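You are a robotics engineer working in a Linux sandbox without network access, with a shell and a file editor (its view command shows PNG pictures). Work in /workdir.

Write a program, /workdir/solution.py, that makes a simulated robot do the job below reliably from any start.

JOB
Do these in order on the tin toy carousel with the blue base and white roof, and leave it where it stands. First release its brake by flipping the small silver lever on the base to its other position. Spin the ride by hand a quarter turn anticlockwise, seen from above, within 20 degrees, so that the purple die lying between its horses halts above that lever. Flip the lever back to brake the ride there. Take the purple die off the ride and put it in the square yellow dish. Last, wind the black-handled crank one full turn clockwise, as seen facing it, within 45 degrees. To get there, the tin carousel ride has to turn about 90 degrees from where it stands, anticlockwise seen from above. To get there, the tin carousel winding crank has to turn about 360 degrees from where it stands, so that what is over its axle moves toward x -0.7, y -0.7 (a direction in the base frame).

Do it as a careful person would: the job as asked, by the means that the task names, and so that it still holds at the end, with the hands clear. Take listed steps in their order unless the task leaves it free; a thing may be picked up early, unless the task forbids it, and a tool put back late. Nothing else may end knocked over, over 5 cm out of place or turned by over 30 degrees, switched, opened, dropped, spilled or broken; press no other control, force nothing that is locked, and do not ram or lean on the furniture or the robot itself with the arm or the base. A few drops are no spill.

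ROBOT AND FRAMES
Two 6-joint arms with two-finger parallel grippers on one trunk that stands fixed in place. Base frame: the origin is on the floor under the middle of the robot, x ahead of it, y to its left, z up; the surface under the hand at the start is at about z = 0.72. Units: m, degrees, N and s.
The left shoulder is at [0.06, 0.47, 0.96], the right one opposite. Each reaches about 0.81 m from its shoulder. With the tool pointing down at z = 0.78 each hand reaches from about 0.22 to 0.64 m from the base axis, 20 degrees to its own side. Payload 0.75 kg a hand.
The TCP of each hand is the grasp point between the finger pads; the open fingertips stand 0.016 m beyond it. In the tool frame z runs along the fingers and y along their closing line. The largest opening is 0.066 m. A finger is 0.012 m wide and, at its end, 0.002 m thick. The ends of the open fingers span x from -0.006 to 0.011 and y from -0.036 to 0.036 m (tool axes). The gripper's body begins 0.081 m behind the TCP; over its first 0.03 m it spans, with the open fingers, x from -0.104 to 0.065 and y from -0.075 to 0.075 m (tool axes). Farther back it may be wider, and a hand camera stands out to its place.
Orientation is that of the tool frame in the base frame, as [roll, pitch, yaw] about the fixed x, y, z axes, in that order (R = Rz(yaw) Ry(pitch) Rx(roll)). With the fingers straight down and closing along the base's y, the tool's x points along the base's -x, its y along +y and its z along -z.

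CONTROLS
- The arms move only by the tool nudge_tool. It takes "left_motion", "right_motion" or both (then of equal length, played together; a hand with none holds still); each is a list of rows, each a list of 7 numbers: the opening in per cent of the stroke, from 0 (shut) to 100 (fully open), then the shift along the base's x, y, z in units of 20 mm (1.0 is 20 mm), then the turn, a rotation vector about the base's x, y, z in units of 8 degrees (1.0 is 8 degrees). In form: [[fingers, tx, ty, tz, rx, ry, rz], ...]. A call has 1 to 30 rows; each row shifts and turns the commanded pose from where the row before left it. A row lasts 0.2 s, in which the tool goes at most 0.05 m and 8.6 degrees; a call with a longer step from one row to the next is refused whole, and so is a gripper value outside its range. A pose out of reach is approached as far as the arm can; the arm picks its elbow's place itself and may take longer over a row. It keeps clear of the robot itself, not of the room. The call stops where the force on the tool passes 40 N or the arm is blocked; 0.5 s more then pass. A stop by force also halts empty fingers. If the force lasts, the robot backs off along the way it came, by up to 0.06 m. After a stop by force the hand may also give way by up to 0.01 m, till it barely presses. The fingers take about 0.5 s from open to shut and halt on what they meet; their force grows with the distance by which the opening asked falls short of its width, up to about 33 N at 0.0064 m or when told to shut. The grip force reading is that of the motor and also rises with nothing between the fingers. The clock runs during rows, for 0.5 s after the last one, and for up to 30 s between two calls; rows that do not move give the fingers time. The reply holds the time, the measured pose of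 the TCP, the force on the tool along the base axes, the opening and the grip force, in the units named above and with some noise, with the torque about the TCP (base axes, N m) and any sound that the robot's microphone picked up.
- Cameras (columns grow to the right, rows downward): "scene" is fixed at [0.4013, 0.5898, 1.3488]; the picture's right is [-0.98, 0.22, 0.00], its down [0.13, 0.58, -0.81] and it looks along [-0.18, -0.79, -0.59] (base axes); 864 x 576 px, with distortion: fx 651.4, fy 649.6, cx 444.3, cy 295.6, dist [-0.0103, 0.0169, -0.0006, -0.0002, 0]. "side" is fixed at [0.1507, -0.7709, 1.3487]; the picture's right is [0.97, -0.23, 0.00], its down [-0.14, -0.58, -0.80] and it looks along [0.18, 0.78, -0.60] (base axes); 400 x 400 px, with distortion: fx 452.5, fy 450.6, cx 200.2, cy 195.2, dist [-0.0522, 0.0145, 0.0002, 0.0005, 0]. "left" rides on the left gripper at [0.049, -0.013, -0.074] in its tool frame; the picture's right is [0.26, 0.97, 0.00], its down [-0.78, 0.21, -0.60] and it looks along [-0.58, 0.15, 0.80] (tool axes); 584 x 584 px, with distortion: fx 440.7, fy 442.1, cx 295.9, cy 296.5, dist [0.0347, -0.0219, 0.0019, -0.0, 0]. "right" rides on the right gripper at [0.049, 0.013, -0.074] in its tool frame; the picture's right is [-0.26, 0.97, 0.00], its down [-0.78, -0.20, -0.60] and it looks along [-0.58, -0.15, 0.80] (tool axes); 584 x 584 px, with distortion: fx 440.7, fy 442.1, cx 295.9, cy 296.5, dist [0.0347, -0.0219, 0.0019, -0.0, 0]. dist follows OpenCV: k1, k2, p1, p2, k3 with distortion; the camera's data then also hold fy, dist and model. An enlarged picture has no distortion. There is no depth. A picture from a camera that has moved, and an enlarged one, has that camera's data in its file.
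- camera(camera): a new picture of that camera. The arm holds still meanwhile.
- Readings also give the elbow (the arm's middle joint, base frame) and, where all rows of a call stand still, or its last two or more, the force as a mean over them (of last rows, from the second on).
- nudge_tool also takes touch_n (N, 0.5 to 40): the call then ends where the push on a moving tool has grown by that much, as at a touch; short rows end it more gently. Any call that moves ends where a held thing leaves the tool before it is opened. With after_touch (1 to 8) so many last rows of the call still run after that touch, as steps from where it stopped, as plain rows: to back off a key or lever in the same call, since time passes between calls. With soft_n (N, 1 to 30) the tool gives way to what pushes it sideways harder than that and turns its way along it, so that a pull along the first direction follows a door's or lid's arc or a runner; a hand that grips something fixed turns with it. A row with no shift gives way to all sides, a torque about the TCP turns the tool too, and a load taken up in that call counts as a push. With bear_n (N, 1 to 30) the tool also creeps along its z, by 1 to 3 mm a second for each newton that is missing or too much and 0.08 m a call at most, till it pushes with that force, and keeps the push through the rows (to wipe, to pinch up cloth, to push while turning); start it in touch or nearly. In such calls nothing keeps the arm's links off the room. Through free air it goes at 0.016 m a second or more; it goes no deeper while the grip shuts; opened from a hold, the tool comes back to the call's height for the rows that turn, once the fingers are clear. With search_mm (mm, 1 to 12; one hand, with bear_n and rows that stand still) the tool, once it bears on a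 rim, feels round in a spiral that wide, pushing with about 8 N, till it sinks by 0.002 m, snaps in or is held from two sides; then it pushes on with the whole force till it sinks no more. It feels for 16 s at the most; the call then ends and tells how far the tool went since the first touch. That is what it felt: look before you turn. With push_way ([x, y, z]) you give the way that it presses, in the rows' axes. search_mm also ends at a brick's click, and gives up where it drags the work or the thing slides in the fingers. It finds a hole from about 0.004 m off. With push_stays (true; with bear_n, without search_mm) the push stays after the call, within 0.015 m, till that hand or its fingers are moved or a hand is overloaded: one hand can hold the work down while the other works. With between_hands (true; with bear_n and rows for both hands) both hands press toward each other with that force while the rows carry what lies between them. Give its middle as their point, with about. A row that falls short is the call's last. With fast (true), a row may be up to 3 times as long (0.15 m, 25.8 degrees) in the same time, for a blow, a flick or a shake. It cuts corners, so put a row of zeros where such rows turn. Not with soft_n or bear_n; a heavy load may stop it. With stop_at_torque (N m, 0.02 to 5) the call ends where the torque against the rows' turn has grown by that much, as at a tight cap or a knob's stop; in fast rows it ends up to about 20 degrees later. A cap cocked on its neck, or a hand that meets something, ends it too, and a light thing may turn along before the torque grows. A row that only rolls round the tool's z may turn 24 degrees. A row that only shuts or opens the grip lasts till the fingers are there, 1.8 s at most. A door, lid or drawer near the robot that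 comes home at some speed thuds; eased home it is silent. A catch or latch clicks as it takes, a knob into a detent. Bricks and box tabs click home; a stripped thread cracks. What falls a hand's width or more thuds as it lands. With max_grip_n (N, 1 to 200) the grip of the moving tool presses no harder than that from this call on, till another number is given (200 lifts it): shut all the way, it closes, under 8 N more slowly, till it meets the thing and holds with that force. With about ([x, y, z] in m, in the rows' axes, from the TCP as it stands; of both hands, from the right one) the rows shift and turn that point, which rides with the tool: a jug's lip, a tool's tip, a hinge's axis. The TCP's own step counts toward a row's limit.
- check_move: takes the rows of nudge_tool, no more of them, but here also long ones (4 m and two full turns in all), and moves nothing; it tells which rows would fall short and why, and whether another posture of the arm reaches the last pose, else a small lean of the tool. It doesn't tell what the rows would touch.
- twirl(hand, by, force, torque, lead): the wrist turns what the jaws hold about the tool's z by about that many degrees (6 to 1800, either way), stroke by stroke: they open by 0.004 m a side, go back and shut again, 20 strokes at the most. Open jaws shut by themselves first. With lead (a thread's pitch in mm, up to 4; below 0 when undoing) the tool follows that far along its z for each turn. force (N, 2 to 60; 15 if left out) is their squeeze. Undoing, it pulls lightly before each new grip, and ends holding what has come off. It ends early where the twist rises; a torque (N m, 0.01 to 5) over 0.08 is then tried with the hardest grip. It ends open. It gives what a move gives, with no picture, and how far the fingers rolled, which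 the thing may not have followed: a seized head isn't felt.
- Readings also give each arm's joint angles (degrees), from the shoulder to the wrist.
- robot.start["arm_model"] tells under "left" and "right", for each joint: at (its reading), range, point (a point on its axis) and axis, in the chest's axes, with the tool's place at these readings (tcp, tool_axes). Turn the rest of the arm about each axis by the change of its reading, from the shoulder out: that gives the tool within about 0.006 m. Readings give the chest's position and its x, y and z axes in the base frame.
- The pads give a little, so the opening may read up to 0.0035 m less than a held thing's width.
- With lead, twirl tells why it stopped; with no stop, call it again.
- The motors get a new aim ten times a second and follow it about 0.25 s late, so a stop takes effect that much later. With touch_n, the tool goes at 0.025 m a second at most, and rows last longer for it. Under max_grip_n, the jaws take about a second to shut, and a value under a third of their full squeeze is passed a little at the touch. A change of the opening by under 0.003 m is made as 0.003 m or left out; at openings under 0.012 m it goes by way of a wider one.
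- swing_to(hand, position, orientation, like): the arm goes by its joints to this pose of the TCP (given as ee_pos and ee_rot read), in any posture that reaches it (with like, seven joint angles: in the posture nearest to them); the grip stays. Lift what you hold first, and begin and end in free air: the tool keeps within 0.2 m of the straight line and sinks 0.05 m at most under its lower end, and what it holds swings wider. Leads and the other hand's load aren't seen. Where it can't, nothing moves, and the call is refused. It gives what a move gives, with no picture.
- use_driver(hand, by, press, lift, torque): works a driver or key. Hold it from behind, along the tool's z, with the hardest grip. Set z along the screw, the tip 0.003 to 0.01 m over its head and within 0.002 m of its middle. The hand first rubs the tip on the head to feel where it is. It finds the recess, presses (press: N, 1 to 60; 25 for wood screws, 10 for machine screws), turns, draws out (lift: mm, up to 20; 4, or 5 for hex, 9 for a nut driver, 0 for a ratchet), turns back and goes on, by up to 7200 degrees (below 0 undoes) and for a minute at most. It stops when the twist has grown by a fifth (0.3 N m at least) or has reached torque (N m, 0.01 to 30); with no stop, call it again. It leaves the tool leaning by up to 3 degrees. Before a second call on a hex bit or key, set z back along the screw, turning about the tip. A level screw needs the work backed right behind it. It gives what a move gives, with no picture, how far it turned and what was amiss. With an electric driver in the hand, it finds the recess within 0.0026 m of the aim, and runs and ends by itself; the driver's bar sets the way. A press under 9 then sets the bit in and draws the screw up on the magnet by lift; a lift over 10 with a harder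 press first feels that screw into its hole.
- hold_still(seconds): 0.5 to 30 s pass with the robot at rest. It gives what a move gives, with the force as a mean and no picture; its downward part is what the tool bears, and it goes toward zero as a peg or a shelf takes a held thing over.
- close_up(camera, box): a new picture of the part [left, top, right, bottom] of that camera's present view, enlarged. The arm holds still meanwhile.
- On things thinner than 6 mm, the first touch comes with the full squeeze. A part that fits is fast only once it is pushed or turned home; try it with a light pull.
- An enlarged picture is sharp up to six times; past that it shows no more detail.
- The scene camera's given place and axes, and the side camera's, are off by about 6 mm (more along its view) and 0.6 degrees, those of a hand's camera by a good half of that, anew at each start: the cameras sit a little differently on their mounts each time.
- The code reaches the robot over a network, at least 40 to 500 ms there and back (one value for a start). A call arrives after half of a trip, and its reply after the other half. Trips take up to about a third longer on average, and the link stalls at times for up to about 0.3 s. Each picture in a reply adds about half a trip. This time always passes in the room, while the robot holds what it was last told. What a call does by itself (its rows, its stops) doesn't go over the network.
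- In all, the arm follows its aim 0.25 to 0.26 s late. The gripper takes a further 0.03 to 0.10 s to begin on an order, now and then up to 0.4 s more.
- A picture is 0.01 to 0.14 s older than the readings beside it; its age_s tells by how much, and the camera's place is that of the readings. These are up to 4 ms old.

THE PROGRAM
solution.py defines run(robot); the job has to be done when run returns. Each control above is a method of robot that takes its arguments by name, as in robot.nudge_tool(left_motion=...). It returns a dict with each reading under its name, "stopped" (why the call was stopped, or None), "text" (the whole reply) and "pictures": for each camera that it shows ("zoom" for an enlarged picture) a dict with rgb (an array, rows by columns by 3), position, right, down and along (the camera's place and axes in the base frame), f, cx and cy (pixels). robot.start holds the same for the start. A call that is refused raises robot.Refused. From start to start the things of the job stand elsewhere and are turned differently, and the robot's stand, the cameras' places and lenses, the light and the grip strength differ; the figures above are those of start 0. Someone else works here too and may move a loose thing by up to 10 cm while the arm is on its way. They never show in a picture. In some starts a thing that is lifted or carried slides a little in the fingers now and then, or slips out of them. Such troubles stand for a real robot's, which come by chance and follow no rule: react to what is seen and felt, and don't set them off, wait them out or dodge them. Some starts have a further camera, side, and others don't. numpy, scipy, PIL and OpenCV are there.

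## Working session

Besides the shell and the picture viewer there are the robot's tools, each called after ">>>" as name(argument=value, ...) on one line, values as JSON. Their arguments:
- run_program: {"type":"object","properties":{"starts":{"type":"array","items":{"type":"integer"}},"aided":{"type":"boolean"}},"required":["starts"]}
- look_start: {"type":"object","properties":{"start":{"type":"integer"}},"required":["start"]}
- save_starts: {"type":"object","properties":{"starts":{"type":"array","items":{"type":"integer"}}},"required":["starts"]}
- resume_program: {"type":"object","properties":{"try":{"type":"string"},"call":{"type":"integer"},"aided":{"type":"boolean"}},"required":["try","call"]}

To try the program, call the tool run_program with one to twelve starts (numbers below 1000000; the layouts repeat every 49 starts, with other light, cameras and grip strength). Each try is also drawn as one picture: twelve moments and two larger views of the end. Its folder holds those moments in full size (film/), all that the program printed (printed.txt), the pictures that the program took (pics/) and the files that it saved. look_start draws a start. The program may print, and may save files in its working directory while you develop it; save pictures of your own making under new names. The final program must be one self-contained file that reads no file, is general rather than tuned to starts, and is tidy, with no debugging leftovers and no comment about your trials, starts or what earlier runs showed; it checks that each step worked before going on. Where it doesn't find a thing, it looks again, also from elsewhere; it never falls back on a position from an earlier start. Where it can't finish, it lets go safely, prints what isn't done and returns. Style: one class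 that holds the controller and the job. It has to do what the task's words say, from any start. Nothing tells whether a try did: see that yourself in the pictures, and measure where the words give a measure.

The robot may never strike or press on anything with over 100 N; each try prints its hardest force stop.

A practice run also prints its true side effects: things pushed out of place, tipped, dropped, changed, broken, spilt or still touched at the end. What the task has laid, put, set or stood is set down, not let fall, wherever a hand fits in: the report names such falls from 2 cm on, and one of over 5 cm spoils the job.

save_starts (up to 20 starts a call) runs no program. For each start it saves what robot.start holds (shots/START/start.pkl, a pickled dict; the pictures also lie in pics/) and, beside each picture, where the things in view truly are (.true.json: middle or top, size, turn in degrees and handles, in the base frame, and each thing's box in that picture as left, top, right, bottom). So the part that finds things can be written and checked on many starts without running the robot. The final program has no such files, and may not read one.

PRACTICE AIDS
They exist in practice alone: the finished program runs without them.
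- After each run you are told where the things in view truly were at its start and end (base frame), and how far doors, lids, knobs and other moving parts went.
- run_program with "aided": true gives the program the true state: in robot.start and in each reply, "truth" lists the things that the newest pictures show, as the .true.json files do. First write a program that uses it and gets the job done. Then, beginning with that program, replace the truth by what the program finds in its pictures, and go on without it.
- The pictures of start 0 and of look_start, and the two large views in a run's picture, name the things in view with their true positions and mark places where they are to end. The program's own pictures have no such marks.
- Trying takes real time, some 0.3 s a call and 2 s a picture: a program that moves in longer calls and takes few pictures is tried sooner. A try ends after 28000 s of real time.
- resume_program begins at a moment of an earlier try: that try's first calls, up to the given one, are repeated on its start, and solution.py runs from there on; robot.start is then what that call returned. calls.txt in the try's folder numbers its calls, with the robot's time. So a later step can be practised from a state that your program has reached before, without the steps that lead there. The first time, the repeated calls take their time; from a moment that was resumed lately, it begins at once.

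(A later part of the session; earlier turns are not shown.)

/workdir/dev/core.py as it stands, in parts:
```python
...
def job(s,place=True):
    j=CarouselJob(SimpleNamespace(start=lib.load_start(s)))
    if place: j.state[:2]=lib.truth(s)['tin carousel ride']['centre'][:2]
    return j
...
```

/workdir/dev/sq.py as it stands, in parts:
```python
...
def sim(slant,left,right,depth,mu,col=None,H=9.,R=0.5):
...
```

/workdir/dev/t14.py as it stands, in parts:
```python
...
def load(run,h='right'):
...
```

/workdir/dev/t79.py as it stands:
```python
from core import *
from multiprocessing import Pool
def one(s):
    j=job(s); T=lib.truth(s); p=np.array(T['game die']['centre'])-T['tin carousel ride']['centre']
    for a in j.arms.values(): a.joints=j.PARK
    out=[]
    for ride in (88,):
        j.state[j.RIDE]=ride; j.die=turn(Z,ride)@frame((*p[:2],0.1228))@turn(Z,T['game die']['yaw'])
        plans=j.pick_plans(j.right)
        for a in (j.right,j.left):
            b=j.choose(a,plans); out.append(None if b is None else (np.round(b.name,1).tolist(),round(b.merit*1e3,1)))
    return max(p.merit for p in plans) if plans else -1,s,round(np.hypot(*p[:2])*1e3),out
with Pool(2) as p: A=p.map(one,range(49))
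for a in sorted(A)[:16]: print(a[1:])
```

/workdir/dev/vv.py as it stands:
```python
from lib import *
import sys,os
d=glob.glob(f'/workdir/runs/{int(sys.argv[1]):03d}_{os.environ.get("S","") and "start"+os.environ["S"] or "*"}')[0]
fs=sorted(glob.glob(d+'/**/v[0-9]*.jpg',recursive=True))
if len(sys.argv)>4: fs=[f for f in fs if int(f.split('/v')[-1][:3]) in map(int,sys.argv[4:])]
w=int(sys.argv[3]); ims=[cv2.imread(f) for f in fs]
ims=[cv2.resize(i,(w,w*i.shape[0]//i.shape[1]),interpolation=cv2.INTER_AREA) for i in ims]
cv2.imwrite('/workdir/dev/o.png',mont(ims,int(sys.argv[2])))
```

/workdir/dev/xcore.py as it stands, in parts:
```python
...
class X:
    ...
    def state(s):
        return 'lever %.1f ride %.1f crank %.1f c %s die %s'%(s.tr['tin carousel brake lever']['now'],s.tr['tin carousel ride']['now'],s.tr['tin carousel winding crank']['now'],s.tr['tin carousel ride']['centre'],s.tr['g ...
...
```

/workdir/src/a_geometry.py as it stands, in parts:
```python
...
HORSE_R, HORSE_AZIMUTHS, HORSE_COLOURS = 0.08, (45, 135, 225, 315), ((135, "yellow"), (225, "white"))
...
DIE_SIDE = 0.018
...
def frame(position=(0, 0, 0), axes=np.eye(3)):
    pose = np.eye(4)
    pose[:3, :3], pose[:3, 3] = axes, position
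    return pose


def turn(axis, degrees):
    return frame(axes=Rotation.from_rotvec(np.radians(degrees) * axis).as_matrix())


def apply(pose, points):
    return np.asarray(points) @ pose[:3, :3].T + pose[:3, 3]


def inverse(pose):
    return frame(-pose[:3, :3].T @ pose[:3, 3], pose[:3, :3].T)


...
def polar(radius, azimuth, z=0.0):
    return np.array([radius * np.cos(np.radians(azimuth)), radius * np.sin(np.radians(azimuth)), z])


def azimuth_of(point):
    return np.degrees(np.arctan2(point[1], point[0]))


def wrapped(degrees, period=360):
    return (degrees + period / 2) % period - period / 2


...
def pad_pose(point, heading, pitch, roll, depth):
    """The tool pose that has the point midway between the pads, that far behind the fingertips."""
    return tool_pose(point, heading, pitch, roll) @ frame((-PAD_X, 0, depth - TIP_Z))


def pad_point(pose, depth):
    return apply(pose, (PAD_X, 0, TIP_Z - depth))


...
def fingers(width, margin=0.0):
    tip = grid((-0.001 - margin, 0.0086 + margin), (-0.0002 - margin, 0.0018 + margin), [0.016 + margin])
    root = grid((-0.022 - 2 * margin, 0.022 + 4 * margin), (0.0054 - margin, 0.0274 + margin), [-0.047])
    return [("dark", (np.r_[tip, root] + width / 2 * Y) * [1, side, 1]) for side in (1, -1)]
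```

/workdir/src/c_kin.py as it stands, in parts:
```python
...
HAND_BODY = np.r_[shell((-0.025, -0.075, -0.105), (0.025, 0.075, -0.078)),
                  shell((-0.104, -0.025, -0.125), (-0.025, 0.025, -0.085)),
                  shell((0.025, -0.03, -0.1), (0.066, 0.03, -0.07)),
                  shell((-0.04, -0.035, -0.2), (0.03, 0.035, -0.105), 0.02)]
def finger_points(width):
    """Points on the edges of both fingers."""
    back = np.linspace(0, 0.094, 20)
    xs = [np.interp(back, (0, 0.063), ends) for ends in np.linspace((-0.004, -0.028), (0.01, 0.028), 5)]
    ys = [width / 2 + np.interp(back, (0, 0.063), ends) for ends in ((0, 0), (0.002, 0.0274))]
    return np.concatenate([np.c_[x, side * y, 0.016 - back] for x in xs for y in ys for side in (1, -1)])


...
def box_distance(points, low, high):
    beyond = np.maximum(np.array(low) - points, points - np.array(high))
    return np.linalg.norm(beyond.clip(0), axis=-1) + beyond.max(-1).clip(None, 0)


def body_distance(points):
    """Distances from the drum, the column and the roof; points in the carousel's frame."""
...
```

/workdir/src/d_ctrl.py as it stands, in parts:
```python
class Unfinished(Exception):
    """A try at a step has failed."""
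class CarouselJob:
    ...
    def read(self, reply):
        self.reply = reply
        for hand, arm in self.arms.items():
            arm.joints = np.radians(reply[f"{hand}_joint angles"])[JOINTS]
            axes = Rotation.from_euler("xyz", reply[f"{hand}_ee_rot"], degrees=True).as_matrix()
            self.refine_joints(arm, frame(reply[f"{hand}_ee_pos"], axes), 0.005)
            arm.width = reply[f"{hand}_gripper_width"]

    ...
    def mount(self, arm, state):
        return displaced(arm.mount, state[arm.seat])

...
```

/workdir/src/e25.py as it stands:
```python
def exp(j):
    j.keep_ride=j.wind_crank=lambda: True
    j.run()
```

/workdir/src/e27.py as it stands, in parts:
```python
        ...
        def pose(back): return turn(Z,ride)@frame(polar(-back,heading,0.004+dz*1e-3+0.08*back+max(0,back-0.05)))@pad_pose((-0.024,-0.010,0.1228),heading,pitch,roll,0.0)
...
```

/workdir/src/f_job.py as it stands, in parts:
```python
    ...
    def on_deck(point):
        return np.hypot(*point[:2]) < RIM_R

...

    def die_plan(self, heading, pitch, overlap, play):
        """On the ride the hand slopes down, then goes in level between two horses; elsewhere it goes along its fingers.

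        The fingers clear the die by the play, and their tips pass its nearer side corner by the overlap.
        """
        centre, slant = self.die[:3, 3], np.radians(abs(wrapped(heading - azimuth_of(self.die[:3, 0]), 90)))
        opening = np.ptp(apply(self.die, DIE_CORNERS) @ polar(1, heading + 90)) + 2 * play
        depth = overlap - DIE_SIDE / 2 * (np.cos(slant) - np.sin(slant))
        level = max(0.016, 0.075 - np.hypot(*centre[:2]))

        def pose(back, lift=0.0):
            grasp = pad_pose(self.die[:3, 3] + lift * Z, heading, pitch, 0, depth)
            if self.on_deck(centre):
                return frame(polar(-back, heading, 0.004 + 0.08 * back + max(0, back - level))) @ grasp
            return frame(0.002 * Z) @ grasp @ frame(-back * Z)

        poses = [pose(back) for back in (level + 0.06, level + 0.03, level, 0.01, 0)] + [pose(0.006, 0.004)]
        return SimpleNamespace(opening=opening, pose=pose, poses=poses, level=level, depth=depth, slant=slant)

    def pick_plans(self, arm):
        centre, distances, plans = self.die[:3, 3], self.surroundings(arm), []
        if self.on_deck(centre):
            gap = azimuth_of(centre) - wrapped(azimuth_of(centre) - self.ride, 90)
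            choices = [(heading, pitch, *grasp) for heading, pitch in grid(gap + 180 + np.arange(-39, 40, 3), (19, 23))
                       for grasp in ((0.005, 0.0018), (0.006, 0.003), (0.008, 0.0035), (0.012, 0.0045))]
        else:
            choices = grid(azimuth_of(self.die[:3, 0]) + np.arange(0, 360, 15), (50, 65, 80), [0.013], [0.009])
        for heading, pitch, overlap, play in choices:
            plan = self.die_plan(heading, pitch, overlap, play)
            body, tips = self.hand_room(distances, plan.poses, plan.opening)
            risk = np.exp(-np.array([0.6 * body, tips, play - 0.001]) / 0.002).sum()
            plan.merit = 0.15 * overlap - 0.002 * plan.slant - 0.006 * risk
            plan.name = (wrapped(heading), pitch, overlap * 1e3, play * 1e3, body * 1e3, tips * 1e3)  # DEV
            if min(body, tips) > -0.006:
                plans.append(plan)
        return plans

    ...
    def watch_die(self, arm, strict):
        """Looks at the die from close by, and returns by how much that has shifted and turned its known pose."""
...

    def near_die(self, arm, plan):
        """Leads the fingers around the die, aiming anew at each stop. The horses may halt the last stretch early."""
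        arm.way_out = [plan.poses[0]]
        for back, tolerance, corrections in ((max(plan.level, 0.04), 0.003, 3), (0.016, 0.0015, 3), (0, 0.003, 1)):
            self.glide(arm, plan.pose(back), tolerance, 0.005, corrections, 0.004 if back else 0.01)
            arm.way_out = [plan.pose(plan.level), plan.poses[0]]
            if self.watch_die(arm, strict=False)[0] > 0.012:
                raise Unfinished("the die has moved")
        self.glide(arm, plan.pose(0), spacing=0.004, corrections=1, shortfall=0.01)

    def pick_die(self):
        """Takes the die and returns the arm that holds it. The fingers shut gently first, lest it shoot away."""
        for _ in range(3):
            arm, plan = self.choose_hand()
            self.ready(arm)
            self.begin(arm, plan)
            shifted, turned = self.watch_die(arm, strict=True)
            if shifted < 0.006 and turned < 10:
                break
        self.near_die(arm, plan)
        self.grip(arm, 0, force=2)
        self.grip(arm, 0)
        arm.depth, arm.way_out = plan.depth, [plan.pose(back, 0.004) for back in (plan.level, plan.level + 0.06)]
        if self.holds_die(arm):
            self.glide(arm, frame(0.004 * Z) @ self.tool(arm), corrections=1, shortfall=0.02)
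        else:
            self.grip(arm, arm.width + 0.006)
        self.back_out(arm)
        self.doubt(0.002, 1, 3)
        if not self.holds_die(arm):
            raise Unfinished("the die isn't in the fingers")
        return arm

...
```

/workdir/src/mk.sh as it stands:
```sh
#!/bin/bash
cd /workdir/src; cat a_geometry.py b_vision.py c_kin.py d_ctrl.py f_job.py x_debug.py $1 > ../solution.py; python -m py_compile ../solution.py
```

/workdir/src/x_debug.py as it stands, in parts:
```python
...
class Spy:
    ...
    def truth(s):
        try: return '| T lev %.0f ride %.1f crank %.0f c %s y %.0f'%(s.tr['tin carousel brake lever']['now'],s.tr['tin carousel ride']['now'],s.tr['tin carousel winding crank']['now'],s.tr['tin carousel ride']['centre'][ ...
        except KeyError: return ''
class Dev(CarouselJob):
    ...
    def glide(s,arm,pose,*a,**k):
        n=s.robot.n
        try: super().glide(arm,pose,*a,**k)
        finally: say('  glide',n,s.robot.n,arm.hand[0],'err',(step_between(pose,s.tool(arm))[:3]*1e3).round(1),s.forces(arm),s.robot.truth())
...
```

```bash
cd /workdir/dev; cat core.py | head -30; cat > t91.py <<'E'
from core import *
import glob,pickle,re
def parts(points,azimuth):
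    local = apply(inverse(turn(Z, azimuth) @ frame(HORSE_R * X)), points)
    section = np.c_[np.hypot(local[:, 0], local[:, 1]), local[:, 2]]
    return np.array([box_distance(section, (-1, 0), (0.021, 0.12)).min(),
                  box_distance(local, (-0.005, -0.014, 0), (0.005, 0.014, 0.15)).min() - 0.004,
                  box_distance(local, (0, -0.0165, 0.151), (0, 0.0165, 0.157)).min() - 0.009,
                  box_distance(local, (-0.007, -0.039, 0.168), (0.007, -0.008, 0.193)).min()])*1e3
def show(n,t,w):
    P=apply(t,finger_points(w)); print(n,'tip',(pad_point(t,0)*1e3).round(1),'head %.1f w %.1f'%(azimuth_of(t[:3,2]),w*1e3),'L',parts(P,135).round(1),'R',parts(P,225).round(1))
for t,w in pickle.load(open(glob.glob('/workdir/runs/062_start311/**/probes.pkl',recursive=True)[0],'rb')) if 0 else []: show('p',t,w)
for run,s,n in [(55,507,117),(55,527,118),(55,533,134),(55,520,119),(55,529,116),(55,531,128),(55,509,117),(60,311,117),(60,360,120),(60,409,117),(62,311,30)]:
    d='/workdir/runs/%03d_start%d/'%(run,s); V=pickle.load(open(d+'views.pkl','rb')); log=pickle.load(open(d+'log.pkl','rb'))
    cam,pose,_,_,ride,*_=V[n]; j=job(s); a=j.arms[cam]
    show(s,turn(Z,90-ride)@pose@inverse(j.mount(a,j.state)),log[n-1][2][cam+'_gripper_width'])
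E
python t91.py
```

```text
import sys,pickle,numpy as np
src=''.join(open('/workdir/src/'+f).read() for f in sys.argv_files) if hasattr(sys,'argv_files') else ''.join(open('/workdir/src/'+f).read() for f in ('a_geometry.py','b_vision.py','c_kin.py','d_ctrl.py','f_job.py'))
exec(compile(src,'core','exec'))
np.set_printoptions(precision=4,suppress=True,linewidth=190)
import lib
def job(s,place=True):
    j=CarouselJob(SimpleNamespace(start=lib.load_start(s)))
    if place: j.state[:2]=lib.truth(s)['tin carousel ride']['centre'][:2]
    return j
import glob
def views(run,start):
    d='/workdir/runs/%03d_start%d'%(run,start)
    V=pickle.load(open(d+'/views.pkl','rb')); fs=[f for f in sorted(glob.glob(d+'/pics/*.png'),key=lambda f:int(f.split('/')[-1].split('_')[0])) if '/000_' not in f]
    assert len(fs)==len(V),(len(fs),len(V))
    return dict(zip(sorted(V),zip(fs,[V[n] for n in sorted(V)])))
def getview(item):
    f,(cam,pose,covers,lever,ride,crank,tr,toy)=item
    v=make_view(lib.load_pic(f)); v.pose,v.covers,v.solids,v.tr,v.toy,v.cam=pose,covers,carousel(lever,ride,crank),tr,toy,cam
    return vTraceback (most recent call last):
  File "/workdir/dev/t91.py", line 16, in <module>
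    show(s,turn(Z,90-ride)@pose@inverse(j.mount(a,j.state)),log[n-1][2][cam+'_gripper_width'])
                                                            ~~~~~~~~~~~^^^^^^^^^^^^^^^^^^^^^^
KeyError: 'left_gripper_width'
```

```bash
cd /workdir/dev; sed -i 's/log\[n-1\]/log[n-2]/' t91.py; python t91.py
```

```text
507 tip [-24.1 -11.9 125.6] head -12.6 w 26.6 L [ 4.8  4.3 -3.5 26.5] R [ 5.4  4.5 -0.4  0.8]
527 tip [-30.3 -17.8 127.9] head -19.1 w 26.0 L [ 6.2  5.9 -2.3 28.3] R [ 4.   4.  -0.4  1.2]
533 tip [-30.3   6.6 125.3] head 2.3 w 25.2 L [ 5.2  4.1 -1.2 29.7] R [14.3 12.4  6.5 -2. ]
520 tip [-33.6   1.2 124.4] head -1.8 w 28.2 L [ 6.9  5.8 -0.3 31.8] R [12.2 10.2  4.1  1.5]
529 tip [-44.3  23.3 121.7] head 19.2 w 28.3 L [-2.3 -1.1 -0.5 37.4] R [17.6 16.3  9.  -0.8]
531 tip [-39.1  16.  126.8] head 9.8 w 23.6 L [ 3.5  2.5 -2.5 32.8] R [20.6 18.9 12.3 -1.8]
509 tip [-38.8  15.7 126.5] head 11.7 w 25.6 L [ 3.6  2.9 -2.  33.3] R [17.5 15.8  9.1 -3.7]
311 tip [-24.2 -12.4 124.9] head -13.1 w 26.4 L [ 4.9  3.9 -3.5 26.5] R [ 5.2  4.5 -0.5  1.3]
360 tip [-24.3 -12.2 123.8] head -12.6 w 26.6 L [ 4.9  3.9 -3.2 26.8] R [ 5.3  4.1 -1.2  1.6]
409 tip [-24.  -12.2 124.7] head -12.4 w 26.4 L [ 5.5  4.1 -3.1 26.7] R [ 4.9  4.1 -0.7  1. ]
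311 tip [-24.8 -12.5 125.9] head -14.5 w 26.4 L [ 3.7  3.3 -4.8 25.3] R [6.  5.7 0.4 0. ]
```

```bash
cd /workdir/src; python - <<'E'
s=open('f_job.py').read()
a=s.index("    def die_plan(self"); b=s.index("    def pick_plans(self")
s=s[:a]+'''    def die_plan(self, heading, pitch, overlap, play):
        """On the ride the hand slopes down, then goes in level between two horses; elsewhere it goes along its fingers.

        One finger clears the die's nearer side corner by the play and passes it by the overlap. The other one
        only clears a die that lies square to it: it brushes a slanting die straight, if in doubt away from the column.
        """
        centre, left = self.die[:3, 3], polar(1, heading + 90)
        bias = -7 * np.sign(centre @ left)
        slant = np.radians(wrapped(azimuth_of(self.die[:3, 0]) - heading - bias, 90) + bias)
        cosine, sine = DIE_SIDE / 2 * np.cos(slant), DIE_SIDE / 2 * abs(np.sin(slant))
        opening, depth = DIE_SIDE / 2 + cosine + sine + 2 * play, overlap - cosine + sine
        aside = np.sign(slant) * (DIE_SIDE / 2 - cosine - sine) / 2 * left
        level = max(0.016, 0.075 - np.hypot(*centre[:2]))

        def pose(back, lift=0.0):
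            grasp = pad_pose(self.die[:3, 3] + aside + lift * Z, heading, pitch, 0, depth)
            if self.on_deck(centre):
                return frame(polar(-back, heading, 0.004 + 0.08 * back + max(0, back - level))) @ grasp
            return frame(0.002 * Z) @ grasp @ frame(-back * Z)

        poses = [pose(back) for back in (level + 0.06, level + 0.03, level, 0.01, 0)] + [pose(0.006, 0.004)]
        return SimpleNamespace(opening=opening, pose=pose, poses=poses, level=level, depth=depth, slant=abs(slant))

'''+s[b:]
a=s.index("    def near_die(self"); b=s.index("    def pick_die(self")
s=s[:a]+'''    def near_die(self, arm, plan):
        """Leads the fingers around the die, aiming anew at each stop. The horses may halt the last stretch early."""
        arm.way_out = [plan.poses[0]]
        for back, tolerance in ((max(plan.level, 0.04), 0.003), (0.016, 0.0015)):
            self.glide(arm, plan.pose(back), tolerance, 0.006)
            arm.way_out = [plan.pose(plan.level), plan.poses[0]]
            if self.watch_die(arm, strict=False)[0] > 0.012:
                raise Unfinished("the die has moved")
        self.glide(arm, plan.pose(0), spacing=0.004, corrections=1, shortfall=0.01)

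'''+s[b:]
s=s.replace("((0.005, 0.0018), (0.006, 0.003), (0.008, 0.0035), (0.012, 0.0045))","((0.005, 0.0015), (0.006, 0.0025), (0.008, 0.0035), (0.012, 0.0045))")
open('f_job.py','w').write(s)
E
cd ../dev; sed -i 's/round(b.merit\*1e3,1)))/float(round(b.merit*1e3,1)),round(np.degrees(b.slant)),round(b.opening*1e3)))/' t79.py; python t79.py
```

```text
(41, 39, [([7.0, 19.0, 5.0, 1.5, 8.2, -3.6], -41.2, 14, 23), ([4.0, 23.0, 5.0, 1.5, 0.8, -4.8], -74.2, 11, 23)])
(39, 46, [([13.0, 19.0, 5.0, 1.5, 9.0, -3.5], -40.6, 33, 24), ([13.0, 19.0, 5.0, 1.5, 9.0, -3.5], -40.6, 33, 24)])
(17, 26, [None, ([-14.0, 19.0, 5.0, 1.5, 3.9, -2.5], -28.3, 47, 25)])
(19, 40, [([7.0, 19.0, 5.0, 1.5, 8.4, -2.5], -25.1, 8, 22), ([7.0, 19.0, 5.0, 1.5, 8.4, -2.5], -25.1, 8, 22)])
(43, 29, [([-8.0, 19.0, 5.0, 1.5, 6.7, -1.3], -16.3, 5, 22), ([-8.0, 19.0, 5.0, 1.5, 6.7, -1.3], -16.3, 5, 22)])
(37, 34, [None, ([-17.0, 19.0, 5.0, 1.5, 7.9, -0.6], -13.4, 27, 24)])
(30, 32, [([-5.0, 19.0, 6.0, 2.5, 7.5, -0.5], -11.8, 43, 27), ([-5.0, 19.0, 6.0, 2.5, 7.5, -0.5], -11.8, 43, 27)])
(14, 50, [([7.0, 19.0, 5.0, 1.5, 11.6, 1.0], -8.5, 21, 24), ([7.0, 19.0, 5.0, 1.5, 11.6, 1.0], -8.5, 21, 24)])
(35, 63, [([7.0, 19.0, 5.0, 1.5, 15.6, 1.6], -7.8, 33, 24), ([4.0, 19.0, 6.0, 2.5, 16.1, 0.4], -7.9, 30, 26)])
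(20, 44, [([4.0, 19.0, 6.0, 2.5, 10.8, 1.4], -5.4, 7, 24), ([4.0, 19.0, 6.0, 2.5, 10.8, 1.4], -5.4, 7, 24)])
(0, 49, [([1.0, 19.0, 8.0, 3.5, 13.4, 1.2], -5.4, 42, 29), ([1.0, 19.0, 8.0, 3.5, 13.4, 1.2], -5.4, 42, 29)])
(26, 38, [([-8.0, 19.0, 6.0, 2.5, 10.2, 1.7], -5.1, 7, 24), ([-8.0, 19.0, 6.0, 2.5, 10.2, 1.7], -5.1, 7, 24)])
(2, 38, [([-2.0, 19.0, 8.0, 3.5, 10.4, 0.9], -5.0, 11, 27), ([-5.0, 19.0, 8.0, 3.5, 10.2, 1.0], -5.0, 14, 27)])
(27, 44, [([1.0, 19.0, 6.0, 2.5, 11.2, 2.0], -4.4, 0, 23), ([1.0, 19.0, 6.0, 2.5, 11.2, 2.0], -4.4, 0, 23)])
(6, 37, [([-2.0, 19.0, 12.0, 4.5, 9.3, 0.5], -4.3, 1, 27), ([-11.0, 19.0, 6.0, 2.5, 10.0, 1.3], -5.7, 10, 24)])
(48, 47, [([-5.0, 19.0, 8.0, 3.5, 13.1, 2.1], -4.2, 40, 29), ([-11.0, 19.0, 6.0, 2.5, 12.9, 2.3], -5.6, 46, 27)])
```

```bash
cd /workdir/dev; cat > t92.py <<'E'
import glob,re,numpy as np,sys
out=[]
for f in sorted(glob.glob('/workdir/runs/0[2-9]*/trace.txt')):
    name=f.split('/')[-2]; s=int(name.split('start')[1])
    if int(name[:3])<int(sys.argv[1]): continue
    L=[re.sub(' +',' ',l) for l in open(f).read().split('\n')]; plans={}; gl=[]; die=None
    for i,l in enumerate(L):
        m=re.match(r' plan ([lr]) \d+ \S+ \[(.*?)\] merit',l)
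        if m and len(m[2].split())==6: plans[m[1]]=np.array(list(map(float,m[2].split()))).round(1)
        m=re.match(r' die \d+ \[(.*?)\] yaw (\d+)',l)
        if m: die=m[1].split()[:2]+[m[2]]
        m=re.match(r' glide \d+ \d+ ([lr]) err \[(.*?)\] F .* w (\S+) g \S+ ?(\| T lev \S+ ride (\S+))?',l)
        if m: gl.append(m)
        m=re.match(r' grip \d+ ([lr]) F .* w (\S+) g (\d+)',l)
        if m and int(m[3])>12 and m[1] in plans and len(gl)>1:
            p=plans[m[1]]; plans={}
            if p[5]<float(sys.argv[2]): out.append((s%49,name,m[1],p.tolist(),'die',' '.join(die),'err',gl[-1][2],'w',gl[-2][3],gl[-1][3],'->',m[2],'ride',gl[-2][5],gl[-1][5]))
for o in sorted(out): print(*o)
E
python t92.py 25 1.2
```

```text
2 029_start100 r [0.8, 19.0, 8.0, 3.5, 10.9, 1.1] die -37.6 0.6 11 err  0.3 -0.2 1.6 w 28.1 28.1 -> 17.1 ride 90.0 90.5
6 029_start104 r [-5.6, 19.0, 12.0, 4.5, 9.6, 0.9] die -37.1 -0.1 89 err  0.1 1. -0.2 w 28.0 28.0 -> 17.1 ride 86.9 86.9
10 049_start10 l [-86.2, 19.0, 5.0, 3.0, 4.6, -3.1] die -2.2 27.9 43 err -0. 1.5 -1.2 w 25.9 25.4 -> 0.0 ride 1.0 5.5
10 049_start10 l [-77.4, 19.0, 4.0, 2.0, 6.3, -4.4] die 11.2 25. 31 err 3.9 3.4 0.2 w 22.7 21.1 -> 0.0 ride 6.7 1.7
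10 049_start10 l [-71.3, 19.0, 4.0, 2.0, 3.3, -5.6] die 22.2 15.7 35 err  4.4 6.1 -0.2 w 22.2 21.4 -> 0.0 ride 2.4 0.6
14 026_start14 r [13.4, 19.0, 4.0, 2.0, 11.3, 1.0] die -46.9 15.1 32 err  1. 1.1 -0.4 w 25.1 25.1 -> 16.8 ride 91.0 91.0
14 038_start210 r [13.0, 19.0, 4.0, 2.0, 11.5, 1.0] die -47.3 15.7 33 err  0.3 0.1 -0.2 w 25.1 25.1 -> 16.7 ride None None
17 027_start17 l [-8.7, 19.0, 4.0, 2.0, 6.5, -2.2] die -25. -11. 37 err -1.7 -2.3 -0.8 w 27.0 26.6 -> 23.8 ride 89.9 94.7
17 031_start164 l [-9.1, 19.0, 4.0, 2.0, 6.1, -2.4] die -24.9 -11.3 37 err -2.2 -2.2 -1.  w 27.1 26.4 -> 24.1 ride 89.6 93.9
17 038_start213 l [-9.4, 19.0, 4.0, 2.0, 6.5, -2.2] die -24.6 -10.4 37 err -2.1 -1.7 -0.4 w 27.0 26.4 -> 23.9 ride None None
17 039_start262 l [-9.5, 19.0, 4.0, 2.0, 6.4, -2.2] die -24.8 -10.9 36 err -2.2 -1.9 1.4 w 26.9 26.9 -> 23.8 ride None None
17 055_start507 l [-9.3, 19.0, 5.0, 1.8, 5.1, -2.8] die -22.1 -13.7 37 err -2.6 -2. 0.  w 26.6 26.6 -> 0.0 ride 94.7 95.4
17 055_start507 r [97.9, 19.0, 5.0, 1.8, 6.4, -5.6] die -11. -28.6 53 err  1.8 -0.5 -0.5 w 22.7 22.7 -> 0.0 ride 91.3 91.1
17 060_start311 l [-9.6, 19.0, 5.0, 1.8, 5.3, -2.7] die -22.2 -13.8 35 err -2.3 -2.3 -0.5 w 26.4 26.7 -> 24.0 ride 94.0 94.9
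17 060_start360 l [-9.2, 19.0, 5.0, 1.8, 5.4, -2.6] die -22.3 -14. 35 err -2.3 -2.4 -0.3 w 26.6 26.6 -> 0.0 ride 94.4 95.4
17 060_start409 l [-9.8, 19.0, 5.0, 1.8, 6.0, -2.4] die -22.3 -13.4 34 err -1.8 -2.4 -0.1 w 26.4 26.4 -> 17.0 ride 93.8 94.6
17 060_start507 l [-9.1, 19.0, 5.0, 1.8, 5.0, -2.8] die -22.4 -13.8 34 err -2.5 -2.1 -0.5 w 26.6 26.6 -> 0.0 ride 94.5 95.6
19 027_start19 r [11.4, 19.0, 4.0, 2.0, 7.8, -3.6] die -36. 17.7 18 err -0.2 1.2 -0.6 w 23.8 23.8 -> 16.9 ride 88.8 88.3
19 031_start166 r [7.7, 19.0, 4.0, 2.0, 8.2, -3.7] die -34.3 20. 14 err -0.3 -0.8 -0.3 w 23.9 23.9 -> 16.7 ride 85.4 85.4
19 039_start264 r [12.3, 19.0, 4.0, 2.0, 8.5, -3.1] die -36.2 17.2 17 err  0.4 -0.1 -0.7 w 23.9 23.9 -> 16.9 ride None None
19 055_start509 r [9.2, 19.0, 6.0, 3.0, 7.9, -3.9] die -34.8 19.9 13 err -1.2 0.3 -0.9 w 25.6 25.2 -> 16.9 ride 86.1 85.0
20 047_start510 r [4.5, 19.0, 5.0, 3.0, 10.7, 0.8] die -42.5 11.5 86 err  0.4 0.8 -0.8 w 25.4 25.4 -> 17.2 ride 88.7 88.7
22 030_start120 r [13.1, 19.0, 12.0, 4.5, 12.3, 0.4] die -50.5 12.3 12 err -0.9 0.4 -0.9 w 26.9 26.9 -> 16.8 ride 87.6 87.6
26 031_start173 r [-1.3, 19.0, 12.0, 4.5, 10.2, 0.8] die -37.4 3.3 87 err -0.5 -0.6 0.2 w 27.0 27.0 -> 16.6 ride 85.3 87.5
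30 027_start30 r [-5.4, 19.0, 5.0, 3.0, 8.2, -1.1] die -32. 0.3 37 err -4.6 3.5 -2.5 w 29.0 28.0 -> 24.1 ride 87.6 85.6
30 039_start275 r [-4.9, 19.0, 5.0, 3.0, 9.0, -0.9] die -32.5 -0.9 38 err -3.3 2.3 -0.6 w 28.7 27.4 -> 24.1 ride None None
30 055_start520 r [-4.6, 19.0, 6.0, 3.0, 9.2, -0.7] die -32.3 1.2 34 err -4. 2.8 -0.3 w 28.2 28.1 -> 23.8 ride 86.4 85.6
37 027_start37 l [-19.9, 19.0, 4.0, 2.0, 7.7, -1.7] die -30.8 -16.6 47 err -1.1 0.3 -0.  w 27.0 27.0 -> 16.9 ride 88.1 89.2
37 031_start184 l [-20.4, 19.0, 4.0, 2.0, 7.7, -1.5] die -31.4 -15.8 48 err -0.3 -0.2 -0.7 w 26.9 26.9 -> 17.0 ride 87.5 88.9
37 038_start233 l [-13.3, 19.0, 4.0, 2.0, 7.6, -1.9] die -29.2 -19.7 53 err -0.4 -0.3 0.1 w 27.0 27.0 -> 17.2 ride None None
37 039_start233 l [-18.2, 19.0, 4.0, 2.0, 7.6, -1.7] die -30.8 -17.2 50 err  0.3 0.2 -0.2 w 27.0 27.0 -> 17.0 ride None None
37 055_start527 l [-19.5, 19.0, 5.0, 1.8, 7.9, -1.8] die -30.2 -18. 49 err -0.2 -0.2 0.5 w 26.0 26.0 -> 17.2 ride 90.2 90.9
39 042_start39 r [15.6, 19.0, 8.0, 3.5, 4.8, -3.6] die -41.5 20.5 70 err -5.6 4.4 -2.  w 30.0 28.5 -> 16.8 ride 87.8 85.2
39 047_start39 r [9.2, 19.0, 4.0, 2.0, 10.6, -3.4] die -41.5 19.9 67 err -0.3 -0.3 -2.1 w 26.7 26.7 -> 16.9 ride 87.4 85.0
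39 055_start529 r [14.4, 19.0, 8.0, 3.5, 4.8, -3.6] die -40. 24.8 67 err -4.8 3. -2.9 w 28.3 28.0 -> 16.8 ride 84.0 83.0
41 042_start41 r [4.6, 19.0, 4.0, 2.0, 7.8, -4.1] die -34.4 20. 79 err  0.1 1.2 -1.5 w 24.8 24.8 -> 16.8 ride 85.3 82.8
41 047_start41 r [8.2, 19.0, 4.0, 2.0, 9.4, -1.9] die -36. 17. 84 err -0.3 -0.4 -1.6 w 24.0 24.0 -> 16.8 ride 89.0 88.3
41 055_start531 r [9.0, 19.0, 5.0, 1.8, 8.7, -2.8] die -36.1 16.5 86 err  0.3 -0. -1.8 w 23.6 23.7 -> 16.9 ride 88.0 88.0
43 055_start533 r [3.3, 19.0, 12.0, 4.5, 4.2, -1.9] die -27.8 2.5 3 err -2.1 3.7 -0.6 w 25.2 25.2 -> 17.1 ride 90.6 90.0
48 048_start48 r [104.6, 19.0, 4.0, 2.0, 10.7, -0.1] die -25.2 -49.2 34 err  0.3 -0.1 -0.  w 26.1 26.1 -> 17.1 ride 86.4 85.8
```

```bash
cd /workdir/dev; cat > sq3.py <<'E'
from sq import *
from multiprocessing import Pool
def one(a):
    slant,col,depth=a
    op,off=np.meshgrid([23.5,24.2,24.7,25.2,25.7,26.7],np.arange(-4,4.1,0.5),indexing='ij')
    held=sum(sim(slant,op/2+off,op/2-off,depth+(26.7-op)*1.24,mu,col)[0]*1 for mu in (0.5,0.9))
    return '\n'.join(['slant %s col %s depth %s'%(slant,col,depth)]+['  %.1f '%o[0]+''.join('-+H'[h] for h in r) for o,r in zip(op,held)])
with Pool(2) as p:
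    R=p.map(one,[(s,c,0) for c in (None,22.1+13.6j) for s in (41,45,49)])
    for i in (0,3):
        for ls in zip(*[r.split('\n') for r in R[i:i+3]]): print('   '.join('%-36s'%l for l in ls))
E
time python sq3.py
```

```text
slant 41 col None depth 0              slant 45 col None depth 0              slant 49 col None depth 0           
  23.5 HHHHHHH---HHHHHHH                 23.5 HHHHHHH---HHHHHHH                 23.5 HHHHHHH---HHHHHHH            
  24.2 HHHHHHHH-HHHHHHHH                 24.2 HHHHHHHH-HHHHHHHH                 24.2 HHHHHHHH-HHHHHHHH            
  24.7 HHHHHHHH+HHHHHHHH                 24.7 HHHHHHHH-HHHHHHHH                 24.7 HHHHHHHH+HHHHHHHH            
  25.2 HHHHHHHHHHHHHHHHH                 25.2 HHHHHHHHHHHHHHHHH                 25.2 HHHHHHHHHHHHHHHHH            
  25.7 HHHHHHHHHHHHHHHHH                 25.7 HHHHHHHHHHHHHHHHH                 25.7 HHHHHHHHHHHHHHHHH            
  26.7 HHHHHHHHHH-+HHHHH                 26.7 HHHHHHH+++HHHHHHH                 26.7 HHHHH+-HHHHHHHHHH            
slant 41 col (22.1+13.6j) depth 0      slant 45 col (22.1+13.6j) depth 0      slant 49 col (22.1+13.6j) depth 0   
  23.5 HHHHHHHHH--------                 23.5 HHHHHHHHH--------                 23.5 HHHHHHHHH--------            
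  24.2 HHHHHHHHHH-------                 24.2 HHHHHHHHH+-------                 24.2 HHHHHHHHH+-------            
  24.7 HHHHHHHHHHH------                 24.7 HHHHHHHHHH-------                 24.7 HHHHHHHHHH-------            
  25.2 HHHHHHHHHHHH-----                 25.2 HHHHHHHHHHH+-----                 25.2 HHHHHHHHHHH------            
  25.7 HHHHHHHHHHHHH----                 25.7 HHHHHHHHHHHH+----                 25.7 HHHHHHHHHHHH-----            
  26.7 HHHHHHHHHHHHHHH--                 26.7 HHHHHHH+HHHHHHH--                 26.7 HHHHH++HHHHHHHH--            
real	0m25.176s
user	0m46.290s
sys	0m0.067s
```

```bash
cd /workdir/src; sed -i 's/((0.005, 0.0015), (0.006, 0.0025), (0.008, 0.0035), (0.012, 0.0045))/((0.004, 0.0017), (0.006, 0.0027), (0.008, 0.0035), (0.012, 0.0045))/; s/np.arange(-39, 40, 3), (19, 23))/np.arange(-40, 41, 2), (18, 22))/' f_job.py; cd ../dev; sed -i 's/for ride in (88,):/for ride in (88,91):/; s/for a in (j.right,j.left):/for a in (j.right if s not in (17,37) else j.left,):/' t79.py; python t79.py
```

```text
(17, 26, [([-12.0, 18.0, 4.0, 1.7, 3.2, -2.5], -28.8, 45, 25), ([-9.0, 18.0, 4.0, 1.7, 3.2, -2.5], -28.8, 45, 25)])
(41, 39, [([8.0, 18.0, 4.0, 1.7, 10.5, -2.7], -27.9, 15, 23), ([11.0, 18.0, 4.0, 1.7, 10.5, -2.7], -27.9, 15, 23)])
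(39, 46, [([14.0, 18.0, 4.0, 1.7, 10.9, -2.6], -27.6, 34, 25), ([17.0, 18.0, 4.0, 1.7, 10.9, -2.6], -27.6, 34, 25)])
(19, 40, [([8.0, 18.0, 4.0, 1.7, 10.9, -1.2], -15.0, 7, 22), ([11.0, 18.0, 4.0, 1.7, 10.9, -1.2], -15.0, 7, 22)])
(43, 29, [([-8.0, 18.0, 4.0, 1.7, 8.9, -0.7], -12.9, 5, 22), ([-5.0, 18.0, 4.0, 1.7, 8.9, -0.7], -12.9, 5, 22)])
(37, 34, [([-18.0, 18.0, 4.0, 1.7, 9.0, -0.2], -11.5, 26, 24), ([-15.0, 18.0, 4.0, 1.7, 9.0, -0.2], -11.5, 26, 24)])
(30, 32, [([-6.0, 18.0, 6.0, 2.7, 9.3, -0.2], -10.0, 44, 27), ([-3.0, 18.0, 6.0, 2.7, 9.3, -0.2], -10.0, 44, 27)])
(35, 63, [([4.0, 18.0, 4.0, 1.7, 18.1, 1.8], -7.2, 30, 25), ([7.0, 18.0, 4.0, 1.7, 18.1, 1.8], -7.2, 30, 25)])
(14, 50, [([8.0, 18.0, 4.0, 1.7, 13.5, 1.9], -6.8, 20, 24), ([11.0, 18.0, 4.0, 1.7, 13.5, 1.9], -6.8, 20, 24)])
(0, 49, [([0.0, 18.0, 8.0, 3.5, 14.9, 0.9], -5.8, 41, 29), ([3.0, 18.0, 8.0, 3.5, 14.9, 0.9], -5.8, 41, 29)])
(48, 47, [([-6.0, 22.0, 8.0, 3.5, 7.3, 1.6], -5.4, 41, 29), ([-3.0, 22.0, 8.0, 3.5, 7.3, 1.6], -5.4, 41, 29)])
(20, 44, [([4.0, 18.0, 4.0, 1.7, 13.1, 3.0], -5.3, 7, 22), ([7.0, 18.0, 6.0, 2.7, 12.8, 1.3], -5.1, 7, 24)])
(24, 44, [([0.0, 18.0, 6.0, 2.7, 13.7, 1.9], -5.4, 37, 27), ([3.0, 18.0, 6.0, 2.7, 13.7, 1.9], -5.4, 37, 27)])
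(31, 49, [([8.0, 18.0, 8.0, 3.5, 14.5, 1.7], -4.3, 31, 28), ([11.0, 18.0, 8.0, 3.5, 14.5, 1.7], -4.3, 31, 28)])
(26, 38, [([-6.0, 18.0, 8.0, 3.5, 12.2, 1.3], -4.0, 5, 26), ([-3.0, 18.0, 8.0, 3.5, 12.2, 1.3], -4.0, 5, 26)])
(6, 37, [([-4.0, 18.0, 12.0, 4.5, 11.3, 0.7], -3.8, 3, 27), ([-1.0, 18.0, 12.0, 4.5, 11.3, 0.7], -3.8, 3, 27)])
```

```bash
cd /workdir/src; sed -i 's/np.arange(-40, 41, 2), (18, 22))/np.arange(-40, 41, 2), (17, 19, 23))/' f_job.py; cd ../dev; cat > t93.py <<'E'
from core import *
import time
for s in (30,17,43):
    j=job(s); T=lib.truth(s); p=np.array(T['game die']['centre'])-T['tin carousel ride']['centre']
    for a in j.arms.values(): a.joints=j.PARK
    ride=90; j.state[j.RIDE]=ride; j.die=turn(Z,ride)@frame((*p[:2],0.1228))@turn(Z,T['game die']['yaw'])
    t=time.time(); P=j.pick_plans(j.right); print(s,j.die[:2,3],time.time()-t)
    for b in sorted(P,key=lambda p:-p.merit)[:8]: print('  ',np.round(b.name,1),round(b.merit*1e3,1),round(np.degrees(b.slant)),round(b.opening*1e3,1),round(b.depth*1e3,1))
E
python t93.py
```

```text
30 [-0.032 -0.002] 9.169517278671265
   [-4.  17.   6.   2.7  9.8 -0.2] -10.2 44 27.1 5.8
   [-4.  17.   4.   1.7 11.8  0.3] -10.4 44 25.1 3.8
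   [-6.  17.   4.   1.7 11.2  0.2] -10.9 46 25.1 4.2
   [-2.  17.   4.   1.7 10.9  0.1] -11.0 42 25.1 3.3
   [-4.  19.   6.   2.7  8.3 -0.4] -11.2 44 27.1 5.8
   [-4.  19.   8.   3.5  6.7 -1.1] -13.1 44 28.7 7.8
   [-2.  19.   6.   2.7  6.8 -1.1] -14.2 42 27.1 5.3
   [-6.  19.   4.   1.7  9.  -0.9] -15.3 46 25.1 4.2
17 [-0.024 -0.01 ] 10.159753561019897
   [-12.   19.    4.    1.7   4.4  -2.4] -26.6 47 25.1 4.4
   [-10.   17.    4.    1.7   1.8  -2.4] -28.9 45 25.1 4.0
   [-10.   19.    4.    1.7   4.8  -2.8] -30.9 45 25.1 4.0
   [-12.   17.    4.    1.7   0.9  -2.6] -31.5 47 25.1 4.4
   [-12.   17.    6.    2.7  -0.1  -3.2] -38.9 47 27.1 6.4
   [-12.   19.    6.    2.7   3.3  -3.4] -39.1 47 27.1 6.4
   [-12.   23.    6.    2.7   4.1  -3.6] -40.9 47 27.1 6.4
   [-12.   23.    4.    1.7   3.3  -3.6] -43.1 47 25.1 4.4
43 [-0.029  0.001] 10.114569187164307
   [ 4.  17.   8.   3.5  7.7 -0.8] -10.3 5 25.8 -0.2
   [ 2.  17.   8.   3.5  9.5 -0.9] -10.4 3 25.5 -0.5
   [-2.  17.   8.   3.5 10.9 -1. ] -10.7 1 25.2 -0.8
   [ 0.  17.   8.   3.5 10.9 -1. ] -10.7 1 25.2 -0.8
   [-4.  17.   6.   2.7 10.9 -0.8] -11.1 3 23.9 -2.5
   [-4.  17.   4.   1.7 11.3 -0.4] -11.2 3 21.9 -4.5
   [-2.  17.   4.   1.7 11.4 -0.5] -11.6 1 21.6 -4.8
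   [-6.  17.   4.   1.7 11.2 -0.5] -11.7 5 22.2 -4.2
```

```bash
cd /workdir/dev; cat > t94.py <<'E'
exec(open('t91.py').read().split('for t,w in')[0])
s=30
j=job(s); j.state[j.RIDE]=90; j.die=frame((-0.032,-0.002,0.1228))@turn(Z,40)
for g in ((-4,19,0.004,0.0017),(-4,19,0.006,0.0027)):
    p=j.die_plan(*g)
    for t in p.poses[2:]:
        show('%.1f'%(body_distance(apply(t,finger_points(p.opening))).min()*1e3),t,p.opening)
    print(parts(apply(p.poses[4],HAND_BODY),135),parts(apply(p.poses[4],HAND_BODY),225))
E
python t94.py; python - <<'E'
from lib import *
fs=sorted(glob.glob('/workdir/runs/055_start520/pics/*right.png'))
print([f[-13:] for f in fs])
E
S=520 python vv.py 55 2 580 105 111 114 119; ls ../runs/055_start520/*.jpg | tail -15 | tr '\n' ' '
```

```text
7.4 tip [-71.4  -1.1 129. ] head -4.0 w 25.1 L [24.9 24.6 18.9 55.8] R [24.  24.1 20.  17.6]
3.9 tip [-38.5  -3.4 126.4] head -4.0 w 25.1 L [13.2 11.9  5.1 37.3] R [12.  10.5  4.8  2.6]
3.1 tip [-28.6  -4.1 125.6] head -4.0 w 25.1 L [ 9.7  7.9  1.9 32. ] R [8.4 7.3 1.6 0.4]
7.6 tip [-34.6  -3.7 130.1] head -4.0 w 25.1 L [12.  10.6  4.4 34.4] R [10.8  9.6  4.4 -1.1]
[45.9461 39.4712 30.1492 49.8475] [53.0807 43.418  34.4002 10.033 ]
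6.6 tip [-69.5  -1.2 128.4] head -4.0 w 27.1 L [23.2 23.  17.2 54.2] R [22.2 22.4 18.3 16.5]
3.2 tip [-36.7  -3.5 125.7] head -4.0 w 27.1 L [11.6 10.2  3.7 35.7] R [10.4  8.7  3.3  3. ]
2.4 tip [-26.7  -4.2 124.9] head -4.0 w 27.1 L [ 8.   6.2  0.2 30.3] R [ 6.9  5.7 -0.   0.3]
6.9 tip [-32.7  -3.8 129.4] head -4.0 w 27.1 L [10.3  8.8  2.7 32.6] R [ 9.2  8.1  2.8 -0.4]
[43.9616 37.5406 28.3655 47.9695] [51.0832 41.6558 32.514   8.3048]
['000_right.png', '015_right.png', '016_right.png', '039_right.png', '042_right.png', '066_right.png', '067_right.png', '089_right.png', '090_right.png', '097_right.png', '100_right.png', '114_right.png', '116_right.png', '122_right.png', '126_right.png', '127_right.png', '137_right.png', '140_right.png', '142_right.png', '145_right.png', '156_right.png', '163_right.png']
../runs/055_start520/v092.jpg ../runs/055_start520/v093.jpg ../runs/055_start520/v094.jpg ../runs/055_start520/v095.jpg ../runs/055_start520/v099.jpg ../runs/055_start520/v102.jpg ../runs/055_start520/v103.jpg ../runs/055_start520/v104.jpg ../runs/055_start520/v112.jpg ../runs/055_start520/v114.jpg ../runs/055_start520/v116.jpg ../runs/055_start520/v119.jpg ../runs/055_start520/v128.jpg ../runs/055_start520/v134.jpg ../runs/055_start520/v135.jpg 
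```

View /workdir/dev/o.png

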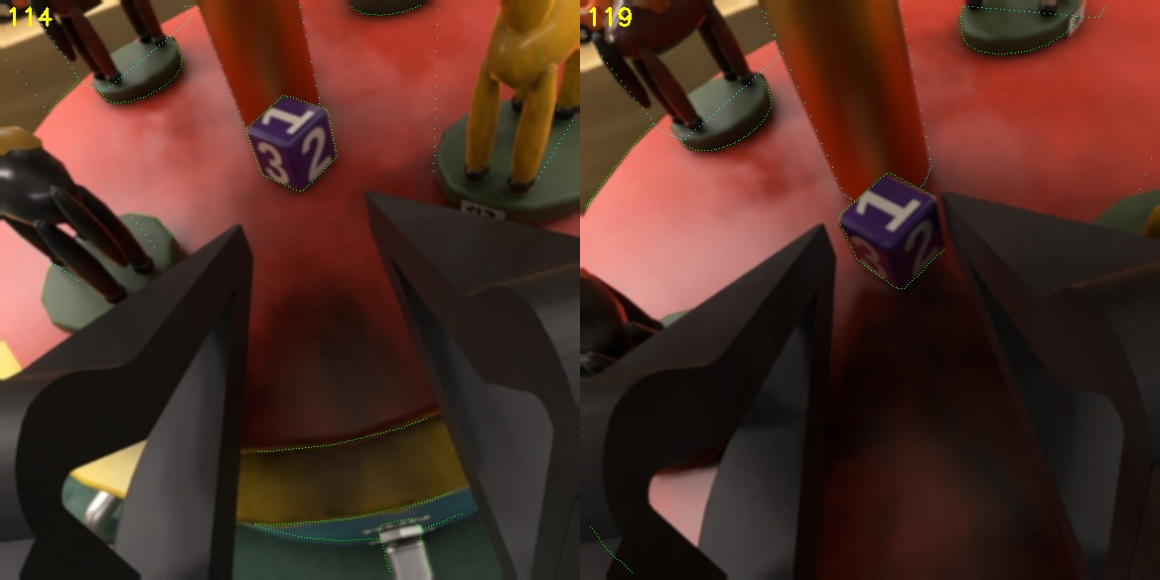

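```bash
cd /workdir/src; python - <<'E'
s=open('f_job.py').read()
s=s.replace("np.arange(-40, 41, 2), (17, 19, 23))","np.arange(-40, 41, 2), (19, 23))")
s=s.replace("            if min(body, tips) > -0.006:\n","            if min(body, tips) > (-0.006 if play < 0.002 else 0.0005):\n")
s=s.replace('''    def pick_plans(self, arm):
''','''    def pick_plans(self, arm):
        """Ways to take the die. Only the narrowest grasp may graze the horses."""
''')
open('f_job.py','w').write(s)
E
./mk.sh e25.py; cd ../dev; python t79.py
```

```text
(39, 46, [([14.0, 19.0, 4.0, 1.7, 8.8, -3.0], -32.1, 34, 25), ([17.0, 19.0, 4.0, 1.7, 8.8, -3.0], -32.1, 34, 25)])
(41, 39, [([8.0, 19.0, 4.0, 1.7, 8.2, -3.0], -31.0, 15, 23), ([11.0, 19.0, 4.0, 1.7, 8.2, -3.0], -31.0, 15, 23)])
(17, 26, [([-14.0, 19.0, 4.0, 1.7, 4.4, -2.4], -26.6, 47, 25), ([-11.0, 19.0, 4.0, 1.7, 4.4, -2.4], -26.6, 47, 25)])
(19, 40, [([8.0, 19.0, 4.0, 1.7, 8.5, -2.0], -20.9, 7, 22), ([11.0, 19.0, 4.0, 1.7, 8.5, -2.0], -20.9, 7, 22)])
(30, 32, [([-8.0, 19.0, 4.0, 1.7, 9.0, -0.9], -15.3, 46, 25), ([-5.0, 19.0, 4.0, 1.7, 9.0, -0.9], -15.3, 46, 25)])
(43, 29, [([-8.0, 19.0, 4.0, 1.7, 6.7, -1.0], -14.4, 5, 22), ([-5.0, 19.0, 4.0, 1.7, 6.7, -1.0], -14.4, 5, 22)])
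(37, 34, [([-18.0, 19.0, 4.0, 1.7, 7.5, -0.3], -12.2, 26, 24), ([-15.0, 19.0, 4.0, 1.7, 7.5, -0.3], -12.2, 26, 24)])
(35, 63, [([6.0, 19.0, 4.0, 1.7, 15.8, 1.8], -7.2, 32, 25), ([9.0, 19.0, 4.0, 1.7, 15.8, 1.8], -7.2, 32, 25)])
(14, 50, [([8.0, 19.0, 4.0, 1.7, 11.5, 1.6], -7.2, 20, 24), ([11.0, 19.0, 4.0, 1.7, 11.5, 1.6], -7.2, 20, 24)])
(20, 44, [([4.0, 19.0, 6.0, 2.7, 10.8, 1.2], -5.5, 7, 24), ([7.0, 19.0, 6.0, 2.7, 10.8, 1.2], -5.5, 7, 24)])
(0, 49, [([2.0, 19.0, 6.0, 2.7, 13.1, 2.3], -5.2, 43, 27), ([5.0, 19.0, 6.0, 2.7, 13.1, 2.3], -5.2, 43, 27)])
(26, 38, [([-8.0, 19.0, 6.0, 2.7, 10.2, 1.6], -4.9, 7, 24), ([-5.0, 19.0, 6.0, 2.7, 10.2, 1.6], -4.9, 7, 24)])
(6, 37, [([-10.0, 19.0, 6.0, 2.7, 10.2, 1.7], -4.8, 9, 25), ([-7.0, 19.0, 6.0, 2.7, 10.2, 1.7], -4.8, 9, 25)])
(2, 38, [([-4.0, 19.0, 8.0, 3.5, 10.2, 1.0], -4.8, 13, 27), ([-1.0, 19.0, 8.0, 3.5, 10.2, 1.0], -4.8, 13, 27)])
(48, 47, [([-4.0, 19.0, 8.0, 3.5, 13.0, 1.9], -4.3, 39, 29), ([-1.0, 19.0, 8.0, 3.5, 13.0, 1.9], -4.3, 39, 29)])
(27, 44, [([2.0, 19.0, 6.0, 2.7, 11.1, 2.2], -4.0, 1, 24), ([5.0, 19.0, 6.0, 2.7, 11.1, 2.2], -4.0, 1, 24)])
```

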